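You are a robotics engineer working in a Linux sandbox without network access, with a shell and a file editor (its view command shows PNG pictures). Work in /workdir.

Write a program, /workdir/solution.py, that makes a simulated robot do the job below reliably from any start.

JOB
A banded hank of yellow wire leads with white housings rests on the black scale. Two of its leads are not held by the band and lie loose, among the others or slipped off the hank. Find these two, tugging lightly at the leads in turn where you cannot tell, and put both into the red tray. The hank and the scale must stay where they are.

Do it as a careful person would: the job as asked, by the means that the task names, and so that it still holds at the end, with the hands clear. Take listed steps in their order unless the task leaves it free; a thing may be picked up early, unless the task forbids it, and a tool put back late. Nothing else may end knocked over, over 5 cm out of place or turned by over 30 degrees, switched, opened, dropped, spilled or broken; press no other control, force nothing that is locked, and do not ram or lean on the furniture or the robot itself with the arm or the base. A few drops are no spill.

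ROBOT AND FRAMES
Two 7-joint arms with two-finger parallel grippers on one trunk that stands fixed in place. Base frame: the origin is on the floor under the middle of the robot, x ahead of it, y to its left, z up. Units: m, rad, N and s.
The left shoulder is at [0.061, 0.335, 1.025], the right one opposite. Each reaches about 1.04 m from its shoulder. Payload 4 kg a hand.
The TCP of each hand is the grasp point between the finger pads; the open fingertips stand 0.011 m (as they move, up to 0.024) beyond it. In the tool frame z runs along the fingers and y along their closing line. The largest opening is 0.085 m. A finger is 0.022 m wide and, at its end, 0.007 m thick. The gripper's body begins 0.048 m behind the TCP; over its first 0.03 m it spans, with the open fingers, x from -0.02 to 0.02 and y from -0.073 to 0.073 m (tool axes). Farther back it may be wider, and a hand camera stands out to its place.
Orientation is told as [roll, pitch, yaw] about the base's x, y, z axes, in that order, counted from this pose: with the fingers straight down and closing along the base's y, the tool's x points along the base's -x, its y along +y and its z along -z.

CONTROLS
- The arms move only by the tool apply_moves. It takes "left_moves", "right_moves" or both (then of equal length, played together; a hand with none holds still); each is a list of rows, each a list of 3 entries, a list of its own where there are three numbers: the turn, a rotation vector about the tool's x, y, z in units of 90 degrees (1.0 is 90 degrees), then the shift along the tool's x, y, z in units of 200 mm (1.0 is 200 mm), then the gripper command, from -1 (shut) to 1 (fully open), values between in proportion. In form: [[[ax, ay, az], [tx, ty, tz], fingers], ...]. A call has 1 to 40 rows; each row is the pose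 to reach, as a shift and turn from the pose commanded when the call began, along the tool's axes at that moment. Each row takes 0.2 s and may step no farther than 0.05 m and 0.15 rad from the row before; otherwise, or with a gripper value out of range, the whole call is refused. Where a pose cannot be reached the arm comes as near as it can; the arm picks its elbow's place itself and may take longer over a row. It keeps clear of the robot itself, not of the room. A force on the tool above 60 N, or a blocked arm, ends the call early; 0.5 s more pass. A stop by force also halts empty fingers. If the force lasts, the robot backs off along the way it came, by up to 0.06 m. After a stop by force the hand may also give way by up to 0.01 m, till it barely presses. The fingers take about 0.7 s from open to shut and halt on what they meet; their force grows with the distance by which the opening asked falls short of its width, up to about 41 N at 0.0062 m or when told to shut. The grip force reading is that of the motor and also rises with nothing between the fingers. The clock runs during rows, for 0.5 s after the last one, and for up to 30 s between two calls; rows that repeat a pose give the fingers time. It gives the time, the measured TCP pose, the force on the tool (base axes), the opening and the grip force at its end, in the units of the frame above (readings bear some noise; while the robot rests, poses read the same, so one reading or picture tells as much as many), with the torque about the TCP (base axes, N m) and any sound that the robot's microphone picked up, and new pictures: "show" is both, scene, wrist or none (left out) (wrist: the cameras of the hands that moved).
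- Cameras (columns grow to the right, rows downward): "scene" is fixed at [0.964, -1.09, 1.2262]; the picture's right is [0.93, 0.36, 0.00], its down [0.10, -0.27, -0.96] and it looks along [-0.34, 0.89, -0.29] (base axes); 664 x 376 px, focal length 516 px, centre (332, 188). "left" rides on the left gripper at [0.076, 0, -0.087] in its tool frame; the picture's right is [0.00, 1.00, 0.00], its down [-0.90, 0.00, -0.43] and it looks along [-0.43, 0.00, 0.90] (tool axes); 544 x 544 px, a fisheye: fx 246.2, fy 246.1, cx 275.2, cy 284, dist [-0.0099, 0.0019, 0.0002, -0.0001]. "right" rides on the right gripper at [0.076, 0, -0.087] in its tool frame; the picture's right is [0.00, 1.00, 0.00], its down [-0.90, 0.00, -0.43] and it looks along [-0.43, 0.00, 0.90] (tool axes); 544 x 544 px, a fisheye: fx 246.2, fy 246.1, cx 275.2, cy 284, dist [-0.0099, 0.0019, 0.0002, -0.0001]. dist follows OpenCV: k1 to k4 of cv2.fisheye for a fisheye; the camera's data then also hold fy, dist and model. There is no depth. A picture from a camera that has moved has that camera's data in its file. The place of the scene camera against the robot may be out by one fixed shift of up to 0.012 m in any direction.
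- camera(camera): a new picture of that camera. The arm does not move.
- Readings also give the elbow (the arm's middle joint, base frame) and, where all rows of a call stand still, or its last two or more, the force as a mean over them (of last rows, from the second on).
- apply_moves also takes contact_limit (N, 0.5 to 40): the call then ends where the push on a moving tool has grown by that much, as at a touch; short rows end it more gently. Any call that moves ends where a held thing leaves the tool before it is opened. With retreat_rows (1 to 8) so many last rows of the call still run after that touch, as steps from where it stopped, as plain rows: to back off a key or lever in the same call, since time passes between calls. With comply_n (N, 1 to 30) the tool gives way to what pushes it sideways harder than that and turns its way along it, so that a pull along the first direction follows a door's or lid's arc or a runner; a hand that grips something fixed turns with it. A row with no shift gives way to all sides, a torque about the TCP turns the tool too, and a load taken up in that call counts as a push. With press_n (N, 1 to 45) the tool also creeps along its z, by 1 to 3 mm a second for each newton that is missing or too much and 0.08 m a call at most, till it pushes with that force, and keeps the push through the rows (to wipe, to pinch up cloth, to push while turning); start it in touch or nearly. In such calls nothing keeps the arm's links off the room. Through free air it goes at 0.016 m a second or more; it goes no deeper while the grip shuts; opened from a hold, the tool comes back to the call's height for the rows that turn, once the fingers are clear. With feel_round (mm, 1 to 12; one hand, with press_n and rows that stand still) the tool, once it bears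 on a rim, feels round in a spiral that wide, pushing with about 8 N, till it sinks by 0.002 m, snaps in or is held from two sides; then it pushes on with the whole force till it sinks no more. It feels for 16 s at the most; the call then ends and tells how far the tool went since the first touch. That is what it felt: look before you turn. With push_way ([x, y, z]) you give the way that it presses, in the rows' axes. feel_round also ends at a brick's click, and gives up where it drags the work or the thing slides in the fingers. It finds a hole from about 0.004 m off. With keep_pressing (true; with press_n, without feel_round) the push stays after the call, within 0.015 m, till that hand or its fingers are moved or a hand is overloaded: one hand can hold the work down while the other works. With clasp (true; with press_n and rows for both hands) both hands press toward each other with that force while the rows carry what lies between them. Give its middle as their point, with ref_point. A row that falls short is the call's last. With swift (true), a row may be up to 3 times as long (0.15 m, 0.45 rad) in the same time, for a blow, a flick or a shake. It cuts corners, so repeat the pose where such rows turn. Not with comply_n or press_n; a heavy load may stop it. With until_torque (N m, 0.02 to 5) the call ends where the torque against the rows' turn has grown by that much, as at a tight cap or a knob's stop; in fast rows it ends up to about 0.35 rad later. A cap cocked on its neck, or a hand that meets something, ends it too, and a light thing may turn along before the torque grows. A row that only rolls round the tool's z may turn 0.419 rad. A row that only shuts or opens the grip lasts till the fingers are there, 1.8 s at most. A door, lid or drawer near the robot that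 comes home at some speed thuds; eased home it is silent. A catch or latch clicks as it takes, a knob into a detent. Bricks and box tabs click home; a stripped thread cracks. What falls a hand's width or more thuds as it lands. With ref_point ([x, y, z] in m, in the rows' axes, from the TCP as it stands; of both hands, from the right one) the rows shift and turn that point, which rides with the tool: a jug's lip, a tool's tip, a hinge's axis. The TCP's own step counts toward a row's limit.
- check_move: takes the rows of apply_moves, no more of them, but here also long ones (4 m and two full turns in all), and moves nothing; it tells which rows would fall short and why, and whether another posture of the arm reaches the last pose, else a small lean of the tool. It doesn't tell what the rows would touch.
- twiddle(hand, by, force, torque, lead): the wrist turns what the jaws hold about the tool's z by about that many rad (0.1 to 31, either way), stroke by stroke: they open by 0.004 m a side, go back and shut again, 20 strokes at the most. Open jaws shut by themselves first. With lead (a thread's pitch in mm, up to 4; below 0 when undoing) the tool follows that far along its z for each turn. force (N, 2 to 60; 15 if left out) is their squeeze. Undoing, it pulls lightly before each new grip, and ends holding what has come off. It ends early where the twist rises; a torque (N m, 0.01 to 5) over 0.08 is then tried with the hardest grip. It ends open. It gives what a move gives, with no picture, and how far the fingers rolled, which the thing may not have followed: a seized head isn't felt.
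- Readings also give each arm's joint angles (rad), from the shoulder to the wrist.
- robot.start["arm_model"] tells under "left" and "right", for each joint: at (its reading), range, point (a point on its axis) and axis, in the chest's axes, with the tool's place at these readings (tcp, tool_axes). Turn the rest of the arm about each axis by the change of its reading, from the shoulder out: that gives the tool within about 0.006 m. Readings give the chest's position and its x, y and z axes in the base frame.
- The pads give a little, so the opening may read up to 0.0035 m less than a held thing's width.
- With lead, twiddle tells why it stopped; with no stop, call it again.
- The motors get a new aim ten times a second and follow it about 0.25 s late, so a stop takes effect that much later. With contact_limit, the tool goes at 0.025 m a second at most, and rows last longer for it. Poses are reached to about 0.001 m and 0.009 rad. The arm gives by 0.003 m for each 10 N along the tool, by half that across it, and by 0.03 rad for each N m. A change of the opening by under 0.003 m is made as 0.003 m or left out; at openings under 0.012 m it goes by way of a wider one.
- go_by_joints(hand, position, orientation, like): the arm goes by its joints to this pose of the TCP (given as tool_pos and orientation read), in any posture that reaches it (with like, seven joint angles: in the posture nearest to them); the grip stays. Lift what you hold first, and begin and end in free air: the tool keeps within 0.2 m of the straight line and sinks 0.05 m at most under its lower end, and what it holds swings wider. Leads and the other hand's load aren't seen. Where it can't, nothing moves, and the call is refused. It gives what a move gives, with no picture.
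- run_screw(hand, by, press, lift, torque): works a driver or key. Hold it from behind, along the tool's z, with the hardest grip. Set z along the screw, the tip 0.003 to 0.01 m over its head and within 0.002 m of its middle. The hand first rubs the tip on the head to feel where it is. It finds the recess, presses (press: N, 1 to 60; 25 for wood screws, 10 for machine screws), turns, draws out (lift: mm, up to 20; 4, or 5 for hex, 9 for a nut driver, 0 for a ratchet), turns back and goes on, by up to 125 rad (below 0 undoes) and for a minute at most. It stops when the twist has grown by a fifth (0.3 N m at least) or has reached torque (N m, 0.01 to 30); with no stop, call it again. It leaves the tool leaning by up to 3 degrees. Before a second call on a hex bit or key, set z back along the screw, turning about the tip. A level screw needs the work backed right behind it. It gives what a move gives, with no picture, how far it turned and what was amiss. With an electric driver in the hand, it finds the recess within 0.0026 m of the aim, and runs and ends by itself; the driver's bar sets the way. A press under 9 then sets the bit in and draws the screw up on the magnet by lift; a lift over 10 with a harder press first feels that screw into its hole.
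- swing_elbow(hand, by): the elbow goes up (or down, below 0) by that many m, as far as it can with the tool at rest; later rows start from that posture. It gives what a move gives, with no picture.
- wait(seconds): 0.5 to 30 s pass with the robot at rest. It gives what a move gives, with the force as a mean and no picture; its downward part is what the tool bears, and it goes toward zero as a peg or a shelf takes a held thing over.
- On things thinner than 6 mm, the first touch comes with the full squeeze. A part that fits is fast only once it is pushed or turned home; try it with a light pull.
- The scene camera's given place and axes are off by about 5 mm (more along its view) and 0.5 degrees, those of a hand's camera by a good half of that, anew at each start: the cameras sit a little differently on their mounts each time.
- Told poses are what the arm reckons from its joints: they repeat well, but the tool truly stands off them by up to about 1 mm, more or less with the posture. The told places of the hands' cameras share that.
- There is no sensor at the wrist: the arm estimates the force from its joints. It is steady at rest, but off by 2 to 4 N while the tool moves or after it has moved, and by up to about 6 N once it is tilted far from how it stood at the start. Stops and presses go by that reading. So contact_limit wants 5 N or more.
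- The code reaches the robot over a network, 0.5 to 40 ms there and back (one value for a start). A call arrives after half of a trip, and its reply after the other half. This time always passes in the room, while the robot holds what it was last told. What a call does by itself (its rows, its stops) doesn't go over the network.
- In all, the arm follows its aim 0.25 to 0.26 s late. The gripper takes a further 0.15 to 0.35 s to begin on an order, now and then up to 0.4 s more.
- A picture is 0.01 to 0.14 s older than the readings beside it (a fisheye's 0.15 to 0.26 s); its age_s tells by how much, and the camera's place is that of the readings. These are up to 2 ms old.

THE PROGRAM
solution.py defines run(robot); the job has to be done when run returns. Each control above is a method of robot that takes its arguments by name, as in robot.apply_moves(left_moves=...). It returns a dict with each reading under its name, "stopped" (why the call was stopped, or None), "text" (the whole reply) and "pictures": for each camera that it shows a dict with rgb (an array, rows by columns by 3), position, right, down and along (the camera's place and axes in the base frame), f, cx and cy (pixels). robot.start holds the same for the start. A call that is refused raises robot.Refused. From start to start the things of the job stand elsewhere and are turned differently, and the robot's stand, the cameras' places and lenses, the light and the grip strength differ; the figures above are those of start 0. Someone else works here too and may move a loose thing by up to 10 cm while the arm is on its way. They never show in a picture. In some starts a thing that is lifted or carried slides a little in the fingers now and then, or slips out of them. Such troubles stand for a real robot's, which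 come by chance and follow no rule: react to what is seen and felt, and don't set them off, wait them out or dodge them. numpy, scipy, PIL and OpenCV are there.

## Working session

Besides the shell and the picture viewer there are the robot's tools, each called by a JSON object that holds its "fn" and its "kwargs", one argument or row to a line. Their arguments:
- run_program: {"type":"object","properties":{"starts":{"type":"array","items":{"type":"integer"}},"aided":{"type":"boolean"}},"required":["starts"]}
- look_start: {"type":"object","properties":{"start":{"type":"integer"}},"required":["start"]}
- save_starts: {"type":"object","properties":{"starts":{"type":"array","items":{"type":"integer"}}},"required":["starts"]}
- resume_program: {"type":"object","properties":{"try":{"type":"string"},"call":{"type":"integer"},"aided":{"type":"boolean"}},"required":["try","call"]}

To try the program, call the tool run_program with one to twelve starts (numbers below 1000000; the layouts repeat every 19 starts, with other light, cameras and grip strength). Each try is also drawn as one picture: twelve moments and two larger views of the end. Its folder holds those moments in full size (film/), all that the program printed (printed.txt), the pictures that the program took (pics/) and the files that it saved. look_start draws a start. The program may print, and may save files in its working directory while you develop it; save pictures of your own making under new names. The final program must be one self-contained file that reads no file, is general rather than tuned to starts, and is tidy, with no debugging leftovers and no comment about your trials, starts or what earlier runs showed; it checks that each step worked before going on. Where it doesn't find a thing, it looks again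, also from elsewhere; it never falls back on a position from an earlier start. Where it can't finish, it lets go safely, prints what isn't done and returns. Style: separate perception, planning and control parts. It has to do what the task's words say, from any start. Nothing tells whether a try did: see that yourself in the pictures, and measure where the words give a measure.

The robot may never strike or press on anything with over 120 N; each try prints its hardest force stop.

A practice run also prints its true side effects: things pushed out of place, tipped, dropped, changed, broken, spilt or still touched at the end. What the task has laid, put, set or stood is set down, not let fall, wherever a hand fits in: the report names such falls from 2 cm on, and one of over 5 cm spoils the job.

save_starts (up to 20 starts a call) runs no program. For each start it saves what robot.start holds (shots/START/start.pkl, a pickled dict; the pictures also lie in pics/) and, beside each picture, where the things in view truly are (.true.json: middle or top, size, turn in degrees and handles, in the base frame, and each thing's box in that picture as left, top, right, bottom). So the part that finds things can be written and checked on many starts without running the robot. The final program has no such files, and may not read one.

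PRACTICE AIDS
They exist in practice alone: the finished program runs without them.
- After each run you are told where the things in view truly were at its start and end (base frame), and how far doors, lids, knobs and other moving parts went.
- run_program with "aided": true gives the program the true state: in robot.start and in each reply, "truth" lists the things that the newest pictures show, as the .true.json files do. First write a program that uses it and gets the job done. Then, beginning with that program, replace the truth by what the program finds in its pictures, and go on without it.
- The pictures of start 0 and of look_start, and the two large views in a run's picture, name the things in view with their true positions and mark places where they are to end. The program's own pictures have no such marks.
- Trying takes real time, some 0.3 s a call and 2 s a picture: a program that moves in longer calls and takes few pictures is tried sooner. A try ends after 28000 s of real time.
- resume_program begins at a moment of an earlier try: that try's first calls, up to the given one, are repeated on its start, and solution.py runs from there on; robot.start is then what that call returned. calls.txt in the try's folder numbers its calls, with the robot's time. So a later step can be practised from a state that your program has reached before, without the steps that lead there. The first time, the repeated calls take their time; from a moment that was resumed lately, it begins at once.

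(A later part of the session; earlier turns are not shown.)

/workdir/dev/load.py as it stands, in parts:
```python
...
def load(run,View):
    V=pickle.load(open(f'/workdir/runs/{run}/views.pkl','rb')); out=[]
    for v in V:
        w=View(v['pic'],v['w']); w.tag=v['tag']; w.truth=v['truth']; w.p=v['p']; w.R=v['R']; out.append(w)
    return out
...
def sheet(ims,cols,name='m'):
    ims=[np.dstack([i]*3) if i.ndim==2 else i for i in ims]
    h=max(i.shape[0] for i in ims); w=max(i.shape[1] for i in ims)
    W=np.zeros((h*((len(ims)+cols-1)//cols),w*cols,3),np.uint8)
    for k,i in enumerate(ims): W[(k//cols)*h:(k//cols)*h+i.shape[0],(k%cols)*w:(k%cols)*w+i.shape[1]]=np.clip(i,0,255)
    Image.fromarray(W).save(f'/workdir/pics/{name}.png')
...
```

View /workdir/pics/m.png

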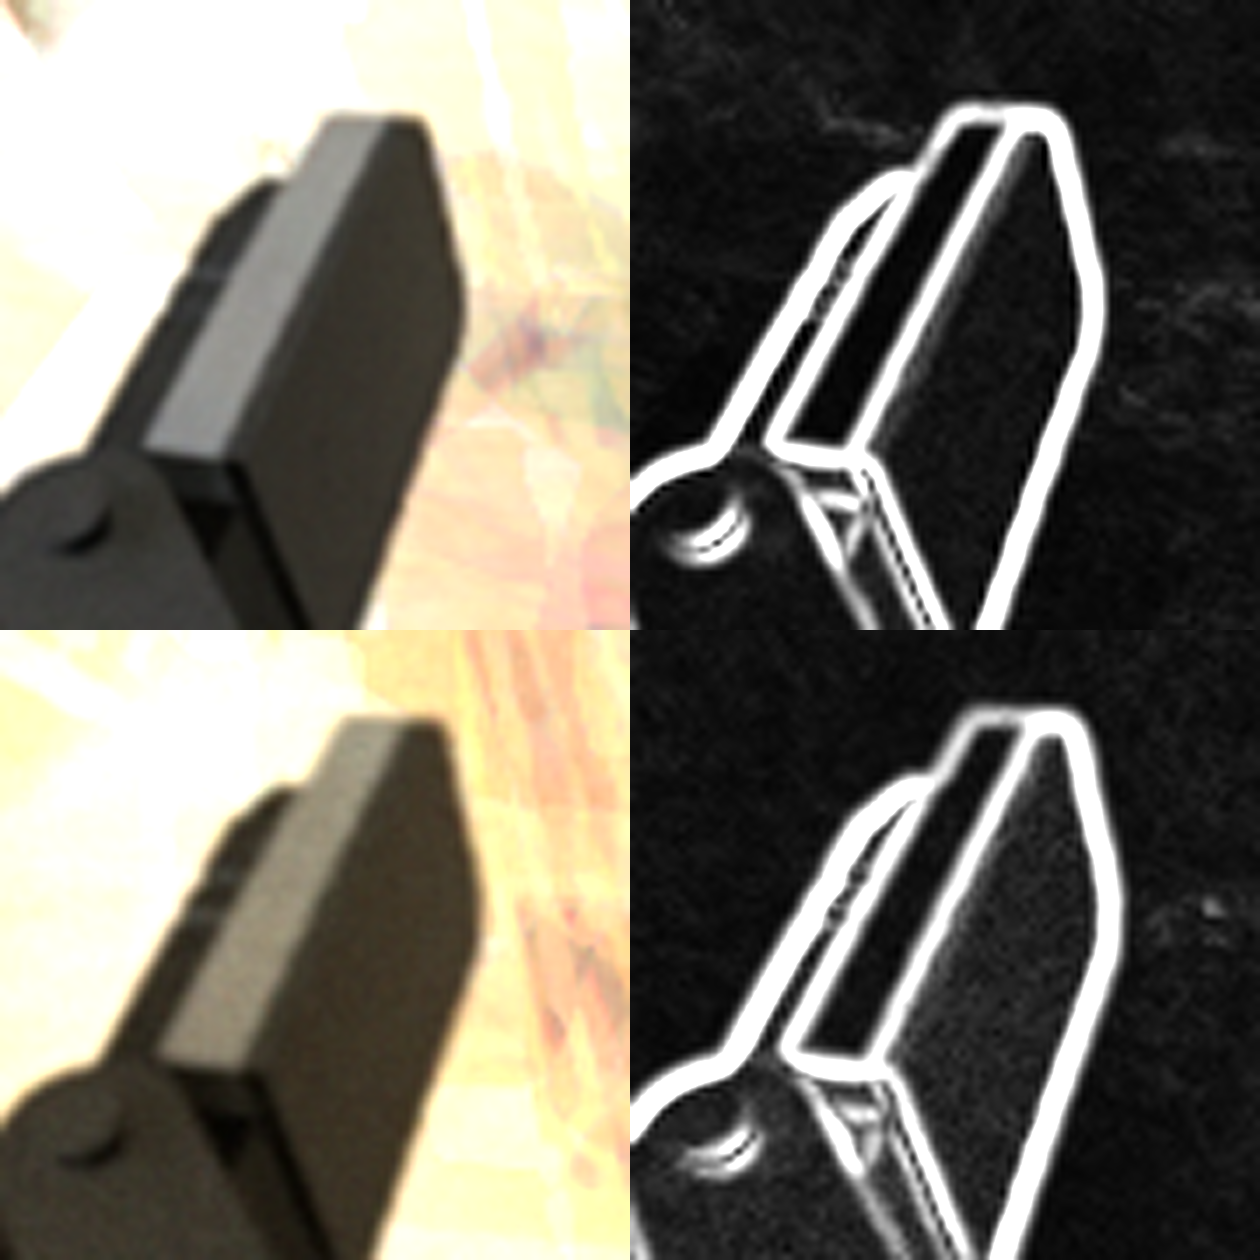

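```bash
cd /workdir && ls && ls dev runs && wc -l dev/*.py solution.py && cat dev/base.py
```

```text
dev
pics
runs
shots
solution.py
start0
tab.py
dev:
base.py
cam.py
ev.py
geo.py
load.py
motion.py
t_ba.py
t_f.py

runs:
002_start0
003_start0
004_start0
005_start18
006_start0
006_start1
006_start10
006_start17
006_start2
006_start3
006_start4
006_start5
006_start6
006_start7
006_start8
006_start9
   52 dev/base.py
   13 dev/cam.py
   10 dev/ev.py
  141 dev/geo.py
   16 dev/load.py
   36 dev/motion.py
   37 dev/t_ba.py
   12 dev/t_f.py
  106 solution.py
  423 total
import numpy as np, pickle
from scipy.spatial.transform import Rotation as Rot
UP=np.array([0,0,1.])
DOWN = np.diag([-1.0, 1.0, -1.0])
CAM=np.array([0.076,0,-0.087])
SH=np.array([0.06,-0.334,1.025])
def frame(rpy): return Rot.from_euler('xyz', rpy).as_matrix() @ DOWN
def att(heading,pitch=0,roll=0):
    return Rot.from_euler('ZYX',[heading,-pitch,roll]).as_matrix()@np.diag([1.,-1,-1])
def reach(p,R): return np.linalg.norm(p-0.31*R[:,2]-SH)
def lean(point,offset,heading,pitch0,wroll=3):
    best=None
    for pitch in np.arange(-0.3,0.61,0.05):
        for roll in np.arange(-0.5,0.51,0.05):
            R=att(heading,pitch,roll); p=point-R@offset
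            c=(pitch-pitch0)**2+wroll*roll**2+100*max(0,reach(p,R)-0.72)
            if best is None or c<best[0]: best=(c,p,R)
    return best[1:]
class Arm:
    def __init__(s, robot, hand):
        s.robot, s.hand = robot, hand
        s.note(robot.start); s.g = 1.0; s.log=[]
    def note(s,r):
        s.last=r
        s.p = np.array(r[s.hand+'_tool_pos']); s.R = frame(r[s.hand+'_orientation']); s.w=r[s.hand+'_opening']
    def go(s, p=None, R=None, w=None, step=0.04, turn=0.13, hold=0, tag='', **kw):
        p = s.p if p is None else np.array(p, float); R = s.R if R is None else R
        if w is not None: s.g=w/0.085*2-1
        rv = Rot.from_matrix(s.R.T @ R).as_rotvec(); d = s.R.T @ (p - s.p)
        q7=s.last[s.hand+'_joint angles'][6]
        if s.hand=='right' and abs(q7-rv[2])>3.0 and abs(rv[2])>1:
            s.go(s.p,s.R@Rot.from_rotvec([0,0,-np.sign(rv[2])*2]).as_matrix()); return s.go(p,R,None,step,turn,hold,tag,**kw)
        n = max(1, int(np.ceil(max(np.linalg.norm(d)/step, np.linalg.norm(rv)/turn))))
        if n+hold > 40:
            s.go(s.p+(p-s.p)/2, s.R@Rot.from_rotvec(rv/2).as_matrix(), None, step, turn)
            return s.go(p,R,None,step,turn,hold,tag,**kw)
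        rows = [[list(rv*k/n/(np.pi/2)), list(d*k/n/0.2), s.g] for k in list(range(1, n+1))+[n]*hold]
        r = s.robot.apply_moves(**{s.hand+'_moves': rows}, **kw)
        s.note(r)
        e=np.linalg.norm(s.p-p); ea=Rot.from_matrix(s.R.T@R).magnitude()
        if r['stopped'] or e>0.003 or ea>0.03: print('!!',tag,r['time'],round(e,4),round(ea,3),round(reach(p,R),3),r[s.hand+'_joint angles'],(r['stopped'] or '')[:90])
        if r.get('pictures',{}).get(s.hand): s.log.append(dict(tag=tag,pic=r['pictures'][s.hand],p=s.p,R=s.R,w=s.w,truth=r.get('truth'),t=r['time']))
        return r
def show(r,tag):
    print(tag,r['time'],r['right_tool_pos'],'F',r['right_ft_force'],'open',r['right_opening'],'|',' '.join(f"{t['name'][:4]}{t['centre']}{t['yaw']:.0f}/{t['tilt']}" for t in r.get('truth') or [] if t['name'].startswith(('flex','banded','rework')) and t['centre'][1]<0.33))
    return r
def named(r,n): return [t for t in r['truth'] if t['name'].startswith(n)]
def survey(a,h,tag):
    for dx,dy,hd in [(-0.07,-0.05,0.6),(-0.085,0,0),(-0.07,0.05,-0.6),(-0.02,0.07,-0.8),(0.03,0.045,-0.3),(-0.02,0,0),(0.04,-0.01,0),(0.025,-0.055,0.5),(-0.025,-0.075,1.2)]:
        p,R=lean(np.array([h[0]+dx,h[1]+dy,0.935]),CAM,hd,0.12,1)
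        low=min((p+R@np.array([sx*0.011,sy*0.05,0.011]))[2] for sx in(-1,1) for sy in(-1,1))
        a.go(p+UP*(0.82-low),R,0.085,hold=2,show='wrist',tag=tag)
```

```bash
cd /workdir && cat dev/geo.py dev/load.py dev/t_ba.py && sed -n '/^def run/,$p' solution.py
```

```text
import itertools
import cv2
import numpy as np
from scipy import ndimage, optimize
from scipy.spatial.transform import Rotation

UP = np.array([0.0, 0.0, 1.0])
CAMERA_AT = np.array([0.076, 0.0, -0.087])
CAMERA_AXES = np.array([[0.0, -0.902, -0.431], [1.0, 0.0, 0.0], [0.0, -0.431, 0.902]])
FINGER_WIDTH, FINGER_THICKNESS = 0.022, 0.007


def fingertip_reach(opening):
    """How far the fingertips stand beyond the TCP; the fingers swing on links."""
    return np.sqrt(0.0575 ** 2 - (opening / 2 - 0.0055) ** 2) - 0.033



class View:
    """A hand-camera picture and the pose from which it was taken."""

    def __init__(self, picture, opening):
        self.rgb = np.asarray(picture["rgb"])
        self.told_position = np.array(picture["position"], float)
        told = np.column_stack([picture["right"], picture["down"], picture["along"]])
        self.told_axes = Rotation.from_matrix(told).as_matrix()
        self.focal = np.array([picture["f"], picture.get("fy", picture["f"])])
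        self.centre = np.array([picture["cx"], picture["cy"]])
        self.dist = np.array(picture["dist"], float)
        self.opening = opening
        self.remount(np.zeros(6))
        self.clear = self._clear_pixels()

    def _clear_pixels(self):
        """Mask of the pixels that are inside the lens circle and not hidden by the gripper."""
        rows, columns = self.rgb.shape[:2]
        mask = np.zeros((rows, columns), np.uint8)
        cv2.circle(mask, tuple(int(c) for c in self.centre), min(rows, columns) // 2 - 5, 1, -1)
        inner, tip = self.opening / 2 - 0.002, fingertip_reach(self.opening)
        sections = [(0.013, inner, inner + 0.011, tip + 0.003), (0.014, inner, inner + 0.024, tip - 0.036),
                    (0.02, min(inner, 0.02), inner + 0.05, tip - 0.042), (0.026, 0.0, 0.095, -0.052),
                    (0.04, 0.0, 0.1, -0.09)]
        for side, pair in itertools.product((-1, 1), zip(sections, sections[1:])):
            corners = np.array([[x, side * y, z] for half, near, far, z in pair
                                for x in (-half, half) for y in (near, far)])
            outline = self.lens((corners - CAMERA_AT) @ CAMERA_AXES).astype(np.int32)
            cv2.fillConvexPoly(mask, cv2.convexHull(outline), 0)
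        mask[int(rows * 0.77):] = 0
        mask[[0, -1], :] = mask[:, [0, -1]] = 0
        return mask

    def remount(self, mount):
        """Applies a correction (shift, turn) in the camera's own axes."""
        self.position = self.told_position + self.told_axes @ mount[:3]
        self.axes = self.told_axes @ Rotation.from_rotvec(mount[3:]).as_matrix()

    def _bend(self, angle):
        return 1 + sum(k * angle ** (2 * i + 2) for i, k in enumerate(self.dist))

    def lens(self, local):
        radius = np.hypot(local[..., 0], local[..., 1]) + 1e-12
        angle = np.arctan2(radius, local[..., 2])
        return self.centre + self.focal * local[..., :2] * (angle * self._bend(angle) / radius)[..., None]

    def project(self, points):
        return self.lens((np.asarray(points) - self.position) @ self.axes)

    def local_rays(self, pixels):
        flat = (np.asarray(pixels, float) - self.centre) / self.focal
        bent = np.hypot(flat[..., 0], flat[..., 1]) + 1e-12
        angle = bent
        for _ in range(4):
            angle = bent / self._bend(angle)
        return np.concatenate([flat * (np.sin(angle) / bent)[..., None], np.cos(angle)[..., None]], -1)

    def rays(self, pixels):
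        return self.local_rays(pixels) @ self.axes.T


class Grid:
    """A square raster on a level plane; rows follow x and columns follow y."""

    def __init__(self, middle, half, step):
        self.step = step
        self.size = 2 * int(round(half / step)) + 1
        self.origin = np.asarray(middle, float)[:2] - step * (self.size // 2)

    def points(self, z):
        steps = np.arange(self.size) * self.step
        x, y = np.meshgrid(self.origin[0] + steps, self.origin[1] + steps, indexing="ij")
        return np.stack([x, y, np.full_like(x, z)], -1)

    def to_world(self, cells):
        return self.origin + np.asarray(cells, float) * self.step

    def to_cells(self, points):
        return (np.asarray(points)[..., :2] - self.origin) / self.step

    def rectify(self, view, image, z, mode=cv2.INTER_LINEAR):
        pixels = view.project(self.points(z)).astype(np.float32)
        return cv2.remap(image, pixels, None, mode)


def keypoints(view):
    if not hasattr(view, "features"):
        grey = cv2.createCLAHE(2.0, (6, 6)).apply(cv2.cvtColor(view.rgb, cv2.COLOR_RGB2GRAY))
        mask = cv2.erode(view.clear, np.ones((9, 9), np.uint8))
        sift = cv2.SIFT_create(1500, contrastThreshold=0.025, enable_precise_upscale=True)
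        found, descriptors = sift.detectAndCompute(grey, mask)
        view.features = view.local_rays(np.array([k.pt for k in found]).reshape(-1, 2)), descriptors
    return view.features


class Matches:
    """Features matched between pairs of views, as pairs of rays."""

    def __init__(self, views):
        self.views = views
        pairs, rays = [np.zeros((0, 2), int)], [np.zeros((0, 2, 3))]
        for i, j in itertools.combinations(range(len(views)), 2):
            (rays_i, marks_i), (rays_j, marks_j) = keypoints(views[i]), keypoints(views[j])
            if min(len(rays_i), len(rays_j)) < 2 or np.linalg.norm(views[i].position - views[j].position) < 0.02:
                continue
            good = [a for a, b in cv2.BFMatcher().knnMatch(marks_i, marks_j, k=2) if a.distance < 0.75 * b.distance]
            pairs.append(np.tile([i, j], (len(good), 1)))
            rays.append(np.stack([rays_i[[m.queryIdx for m in good]], rays_j[[m.trainIdx for m in good]]], 1))
        self.pairs, self.rays = np.concatenate(pairs), np.concatenate(rays)

    def keep(self, chosen):
        self.pairs, self.rays = self.pairs[chosen], self.rays[chosen]

    def triangulate(self):
        """For each match: the point, the angle by which its rays miss, and the angle between them."""
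        origins = np.array([v.position for v in self.views])[self.pairs]
        rays = np.einsum("npij,npj->npi", np.array([v.axes for v in self.views])[self.pairs], self.rays)
        base, normal = origins[:, 1] - origins[:, 0], np.cross(rays[:, 0], rays[:, 1])
        spread = np.linalg.norm(normal, axis=1) + 1e-9
        depths = np.einsum("npi,ni->np", np.cross(base[:, None], rays[:, ::-1]), normal) / spread[:, None] ** 2
        miss = np.sum(base * normal, 1) / spread / np.linalg.norm(depths, axis=1)
        spread[(depths < 0.04).any(1)] = 0
        return (origins + depths[..., None] * rays).mean(1), miss, spread
import pickle,sys,numpy as np,cv2
sys.path.insert(0,'/workdir/dev')
from PIL import Image
def load(run,View):
    V=pickle.load(open(f'/workdir/runs/{run}/views.pkl','rb')); out=[]
    for v in V:
        w=View(v['pic'],v['w']); w.tag=v['tag']; w.truth=v['truth']; w.p=v['p']; w.R=v['R']; out.append(w)
    return out
def thing(v,n): return [t for t in v.truth if t['name'].startswith(n)]
def sheet(ims,cols,name='m'):
    ims=[np.dstack([i]*3) if i.ndim==2 else i for i in ims]
    h=max(i.shape[0] for i in ims); w=max(i.shape[1] for i in ims)
    W=np.zeros((h*((len(ims)+cols-1)//cols),w*cols,3),np.uint8)
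    for k,i in enumerate(ims): W[(k//cols)*h:(k//cols)*h+i.shape[0],(k%cols)*w:(k%cols)*w+i.shape[1]]=np.clip(i,0,255)
    Image.fromarray(W).save(f'/workdir/pics/{name}.png')
STARTS=[0,1,2,3,4,5,6,7,8,9,10,17]
from load import *; from geo import *
import time
def calib(V,perview=0):
    M=Matches(V); P,miss,sp=M.triangulate(); M.keep((abs(miss)<0.04)&(sp>0.15))
    n=len(V)
    sig=np.r_[[0.003]*3,[0.006]*3]
    def res(x):
        for i,v in enumerate(V): v.remount(x[:6]*sig+(x[6+6*i:12+6*i]*np.r_[[3e-4]*3,[1e-3]*3] if perview else 0))
        m=M.triangulate()[1]/0.0015
        return np.r_[np.sign(m)*np.sqrt(np.log1p(m*m)),x]
    x=np.zeros(6+6*n*perview)
    x=optimize.least_squares(res,x).x
    res(x); P,miss,sp=M.triangulate()
    return x[:6]*sig,P[abs(miss)<0.003],miss
def mode(z,lo,hi):
    z=z[(z>lo)&(z<hi)]; c=np.median(z)
    for _ in range(10): w=np.exp(-((z-c)/0.0015)**2); c=(w*z).sum()/w.sum()
    return c,len(z)
if __name__=='__main__':
  ims=[]
  for s in STARTS:
    A=load(f'006_start{s}',View)
    o=f'{s:2d}'
    for tags,pv in((('over','survey'),0),(('resurvey1',),0),(('over','survey'),1)):
        V=[v for v in A if v.tag in tags]
        t=time.time(); m,P,miss=calib(V,pv)
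        o+=f" | {(m[:3]*1e3).round(1)} {np.degrees(m[3:]).round(2)} n{len(P)} e{np.median(abs(miss))*246:.2f} z{mode(P[:,2],0.745,0.755)[0]:.4f} {mode(P[:,2],0.764,0.772)[0]:.4f} {time.time()-t:.0f}s"
    print(o)
    v=[v for v in A if v.tag=='up'][0]; v.remount(m)
    im=cv2.resize(v.rgb[290:370,235:315],None,fx=6,fy=6,interpolation=cv2.INTER_CUBIC)*1.5
    for sy in(-1,1):
        for y in (0,0.007):
            c=v.project(v.p+v.R@np.array([0.011,sy*(v.opening/2+y),fingertip_reach(v.opening)]))
            cv2.circle(im,tuple(((c-[235,290]+0.5)*6-0.5).round().astype(int)),2,(0,255,0),-1)
    ims.append(im)
  sheet(ims,4)
  sheet([v.rgb*(0.5+0.7*v.clear[...,None]) for v in (A[4],[v for v in A if v.tag=='up'][0])],2,'m2')
def run(robot):
    a=Arm(robot,'right'); b=Arm(robot,'left')
    try: job(robot,a,b)
    finally: pickle.dump(a.log,open('views.pkl','wb'))
def job(robot,a,b):
    b.go([0.32,0.55,1.05],frame([0,0,0.6]))
    for y in (-0.22,0.06,-0.08):
        p,R=lean(np.array([0.58+(0.05 if y==-0.08 else 0),y,1.08]),CAM,0,0.4,1)
        r=show(a.go(p,R,hold=2,show='wrist',tag='over'),'over')
    c=np.array(named(r,'parts scale')[0]['centre'])
    survey(a,c+[0.01,0.01,0],'survey')
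    done=0
    for attempt in range(5):
        p,R=lean(np.array([c[0]-0.1,c[1]+0.08,1.02]),CAM,0,0.3,1)
        r=show(a.go(p,R,hold=2,show='wrist',tag='high'),'high')
        tray=named(r,'rework')[0]
        L=sorted([l for l in named(r,'flex') if l['centre'][1]<0.33 and np.linalg.norm(np.subtract(l['centre'],tray['centre']))>0.085],key=lambda t:-t['centre'][2])
        if not L: break
        l=L[0]
        if l['centre'][2]<0.785 or done: survey(a,np.array(l['centre'])+[0.06,0,0],'resurvey%d'%attempt)
        for k in range(3):
            h=np.array(l['centre']); yaw=np.radians(l['yaw']+90); u=np.array([np.cos(yaw),np.sin(yaw),0])
            on=h[2]>0.78
            tip=h+[0,0,-0.002]-(0.012 if on else 0)*u
            p,R=lean(tip,np.array([0,0,0.024]),yaw,0.2 if on else 0,10)
            a.go(p+UP*0.06,R,0.018)
            r=show(a.go(p+UP*0.03,R,hold=2,show='wrist',tag='hover'),'hover')
            l=min(named(r,'flex'),key=lambda t:np.linalg.norm(t['centre']-h))
            if np.linalg.norm(l['centre']-h)<0.002: break
        a.go(p+UP*0.012,R)
        show(a.go(p,R,contact_limit=6,tag='down'),'down')
        show(a.go(p,R,0,hold=3,show='wrist',tag='shut'),'shut')
        r=show(a.go(p-0.008*u+UP*0.002,R,step=0.004,hold=1,show='wrist',tag='tug'),'tug')
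        if not r['stopped']: r=show(a.go(p-0.012*u+UP*0.04,R,step=0.01,hold=1,show='wrist',tag='lift'),'lift')
        if not r['stopped'] and a.w>0.004:
          for k in range(3):
            opts=[]
            for flip in (0,np.pi):
                ax=np.radians(tray['yaw'])+flip; ty=ax+(0.33 if done==0 else -0.33)
                u=np.array([np.cos(ty),np.sin(ty),0])
                tip=np.array(tray['centre'])-0.061*u; tip[2]=0.7575
                q,Q=lean(tip,np.array([0,0,0.024]),ty,0.2,0.2)
                opts.append((np.linalg.norm(tip-SH),q,Q))
            _,q,Q=min(opts,key=lambda o:o[0])
            r=show(a.go([q[0],q[1],0.85],Q,step=0.02,hold=1,show='wrist',tag='carry'),'carry')
            if r['stopped']: break
            r=show(a.go([q[0],q[1],0.815],Q,step=0.01,hold=4,show='wrist',tag='low'),'low')
            t2=named(r,'rework')[0]; moved=np.linalg.norm(np.subtract(t2['centre'],tray['centre'])); tray=t2
            if r['stopped'] or moved<0.002: break
          if not r['stopped']:
            show(a.go(q,Q,contact_limit=6,show='wrist',tag='set'),'set')
            done+=1
        a.go(w=0.017,hold=2)
        show(a.go(a.p+UP*0.07,hold=2,show='wrist',tag='up'),'up')
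```

View /workdir/start0/pics/000_scene.png

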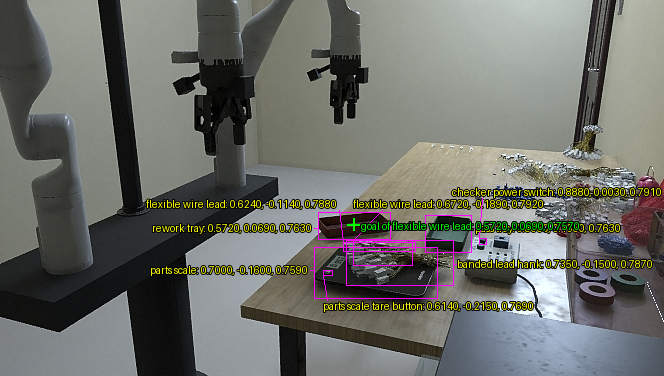

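```bash
cd /workdir/dev && cat > t_s.py <<'E'
from load import *; from geo import *
A=load('006_start0',View)
print([v.tag for v in A])
sheet([v.rgb for v in A[:12]],4)
E
python t_s.py
```

```text
['over', 'over', 'over', 'survey', 'survey', 'survey', 'survey', 'survey', 'survey', 'survey', 'survey', 'survey', 'high', 'hover', 'shut', 'tug', 'lift', 'carry', 'low', 'set', 'up', 'high', 'resurvey1', 'resurvey1', 'resurvey1', 'resurvey1', 'resurvey1', 'resurvey1', 'resurvey1', 'resurvey1', 'resurvey1', 'hover', 'shut', 'tug', 'lift', 'carry', 'low', 'set', 'up', 'high']
```

View /workdir/pics/m.png

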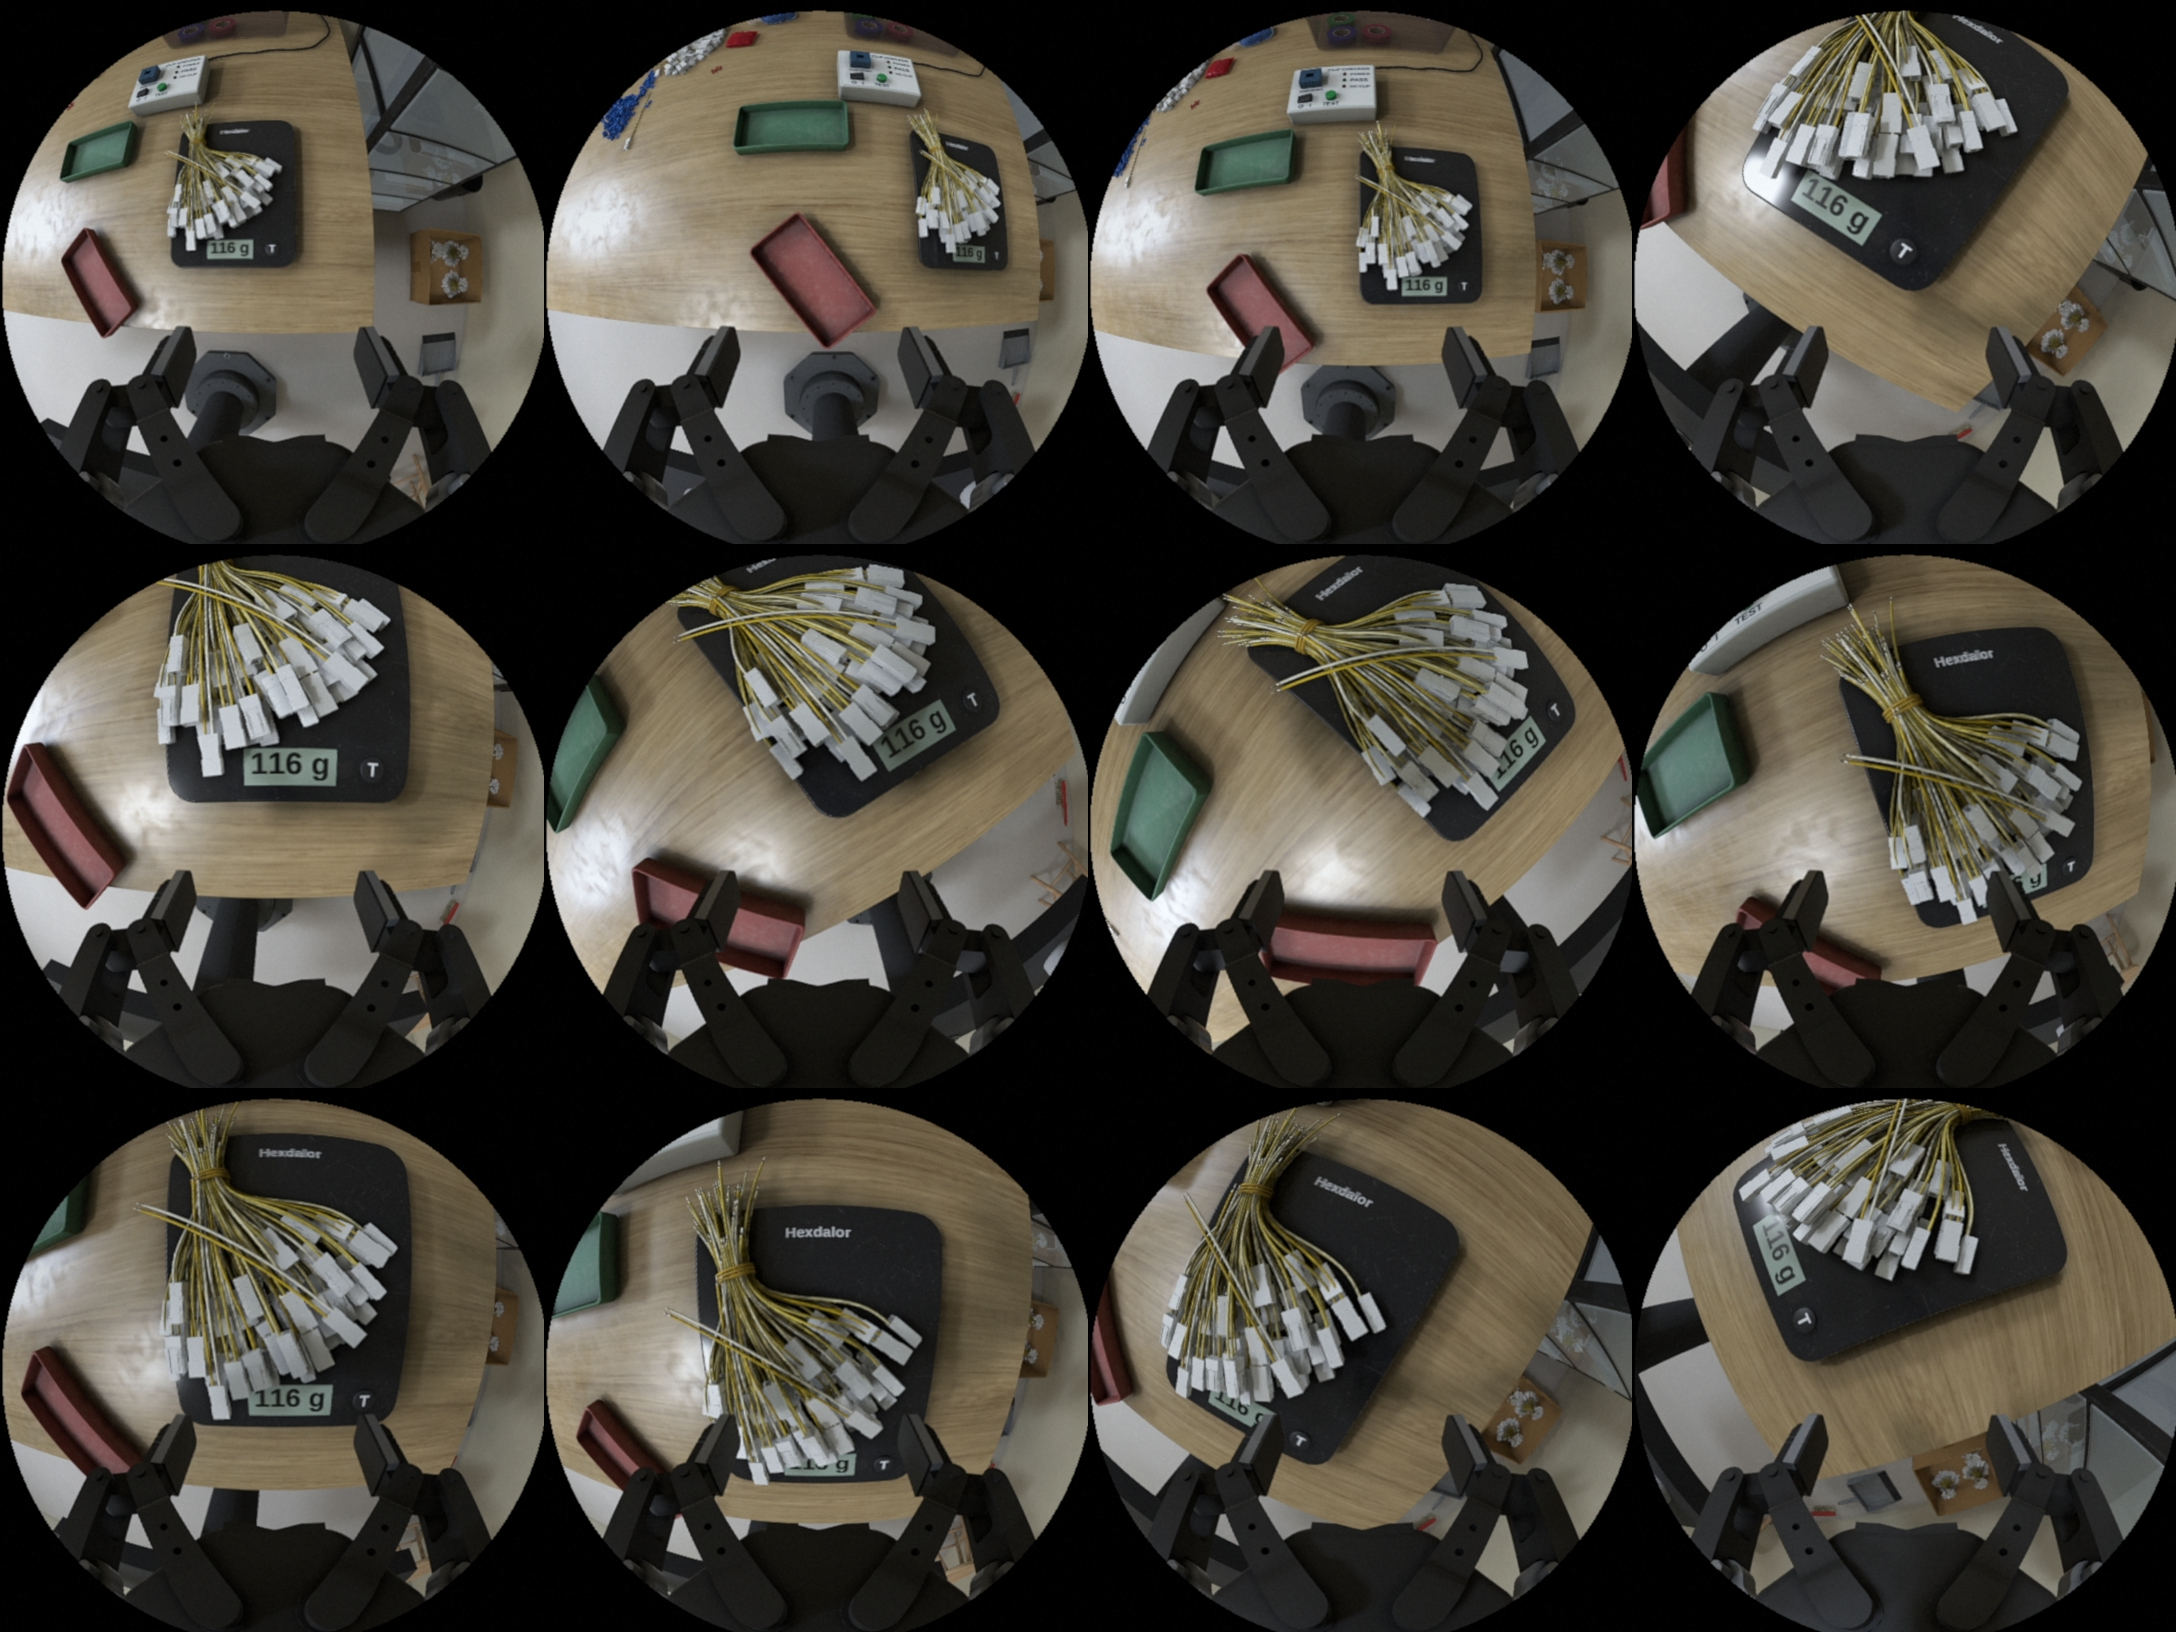

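```bash
cd /workdir/dev && cat > t_s.py <<'E'
from load import *; from geo import *
A=load('006_start0',View)
sheet([v.rgb for v in [A[i] for i in (13,14,15,16,18,20,31,32,33,34,36,39)]],4)
for i in (13,14,15,16,18,20,31,32,33,34,36,39): print(A[i].tag,A[i].p,A[i].opening)
print(A[39].truth)
E
python t_s.py
```

```text
hover [ 0.6626 -0.2032  0.8436] 0.0183
shut [ 0.6626 -0.2024  0.8141] 0.0108
tug [ 0.6566 -0.2085  0.8154] 0.0108
lift [ 0.6536 -0.2114  0.8531] 0.0108
low [0.5362 0.0142 0.8146] 0.0108
up [0.5358 0.0143 0.8509] 0.0168
hover [ 0.6065 -0.1142  0.8387] 0.0176
shut [ 0.6076 -0.1149  0.8099] 0.0108
tug [ 0.5997 -0.1145  0.8111] 0.0108
lift [ 0.5954 -0.1162  0.8499] 0.0108
low [0.5133 0.0427 0.8151] 0.0108
high [ 0.553  -0.0803  0.9134] 0.0168
[{'name': 'flexible wire lead', 'centre': [0.544, 0.029, 0.759], 'size': [0.011, 0.008, 0.024], 'yaw': -35.0, 'tilt': 87, 'foot_top_z': [0.754, 0.763]}, {'name': 'rework tray', 'centre': [0.572, 0.069, 0.763], 'size': [0.166, 0.085, 0.026], 'yaw': -142.0, 'tilt': 0, 'foot_top_z': [0.75, 0.776]}, {'name': 'flexible wire lead', 'centre': [0.526, 0.051, 0.759], 'size': [0.011, 0.008, 0.024], 'yaw': -70.0, 'tilt': 88, 'foot_top_z': [0.754, 0.763]}, {'name': 'banded lead hank', 'centre': [0.735, -0.15, 0.787], 'size': [0.156, 0.219, 0.038], 'yaw': -90.0, 'tilt': 0, 'foot_top_z': [0.768, 0.806]}, {'name': 'parts scale', 'centre': [0.7, -0.16, 0.759], 'size': [0.17, 0.22, 0.018], 'yaw': -90.0, 'tilt': 0, 'foot_top_z': [0.75, 0.768]}, {'name': 'parts scale tare button', 'centre': [0.614, -0.215, 0.769], 'handles': [[0.614, -0.215, 0.771]], 'moves': 'slides', 'axis': [0.0, 0.0, -1.0], 'now': -0.0, 'shut_open': [0.0, 0.002]}, {'name': 'pass tray', 'centre': [0.803, 0.103, 0.763], 'size': [0.166, 0.085, 0.026], 'yaw': -90.0, 'tilt':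 0, 'foot_top_z': [0.75, 0.776]}, {'name': 'checker test key', 'centre': [0.888, -0.035, 0.794], 'moves': 'slides', 'axis': [0.0, 0.0, -1.0], 'now': -0.0, 'shut_open': [0.0, 0.003]}, {'name': 'checker power switch', 'centre': [0.888, 0.003, 0.791], 'moves': 'turns', 'axis': [1.0, 0.0, 0.0], 'pivot': [0.888, 0.003, 0.79], 'now': -12.0, 'shut_open': [-12.0, 12.0]}, {'name': 'clip checker', 'centre': [0.915, -0.035, 0.778], 'size': [0.13, 0.1, 0.057], 'yaw': -90.0, 'tilt': 0, 'foot_top_z': [0.75, 0.807]}]
```

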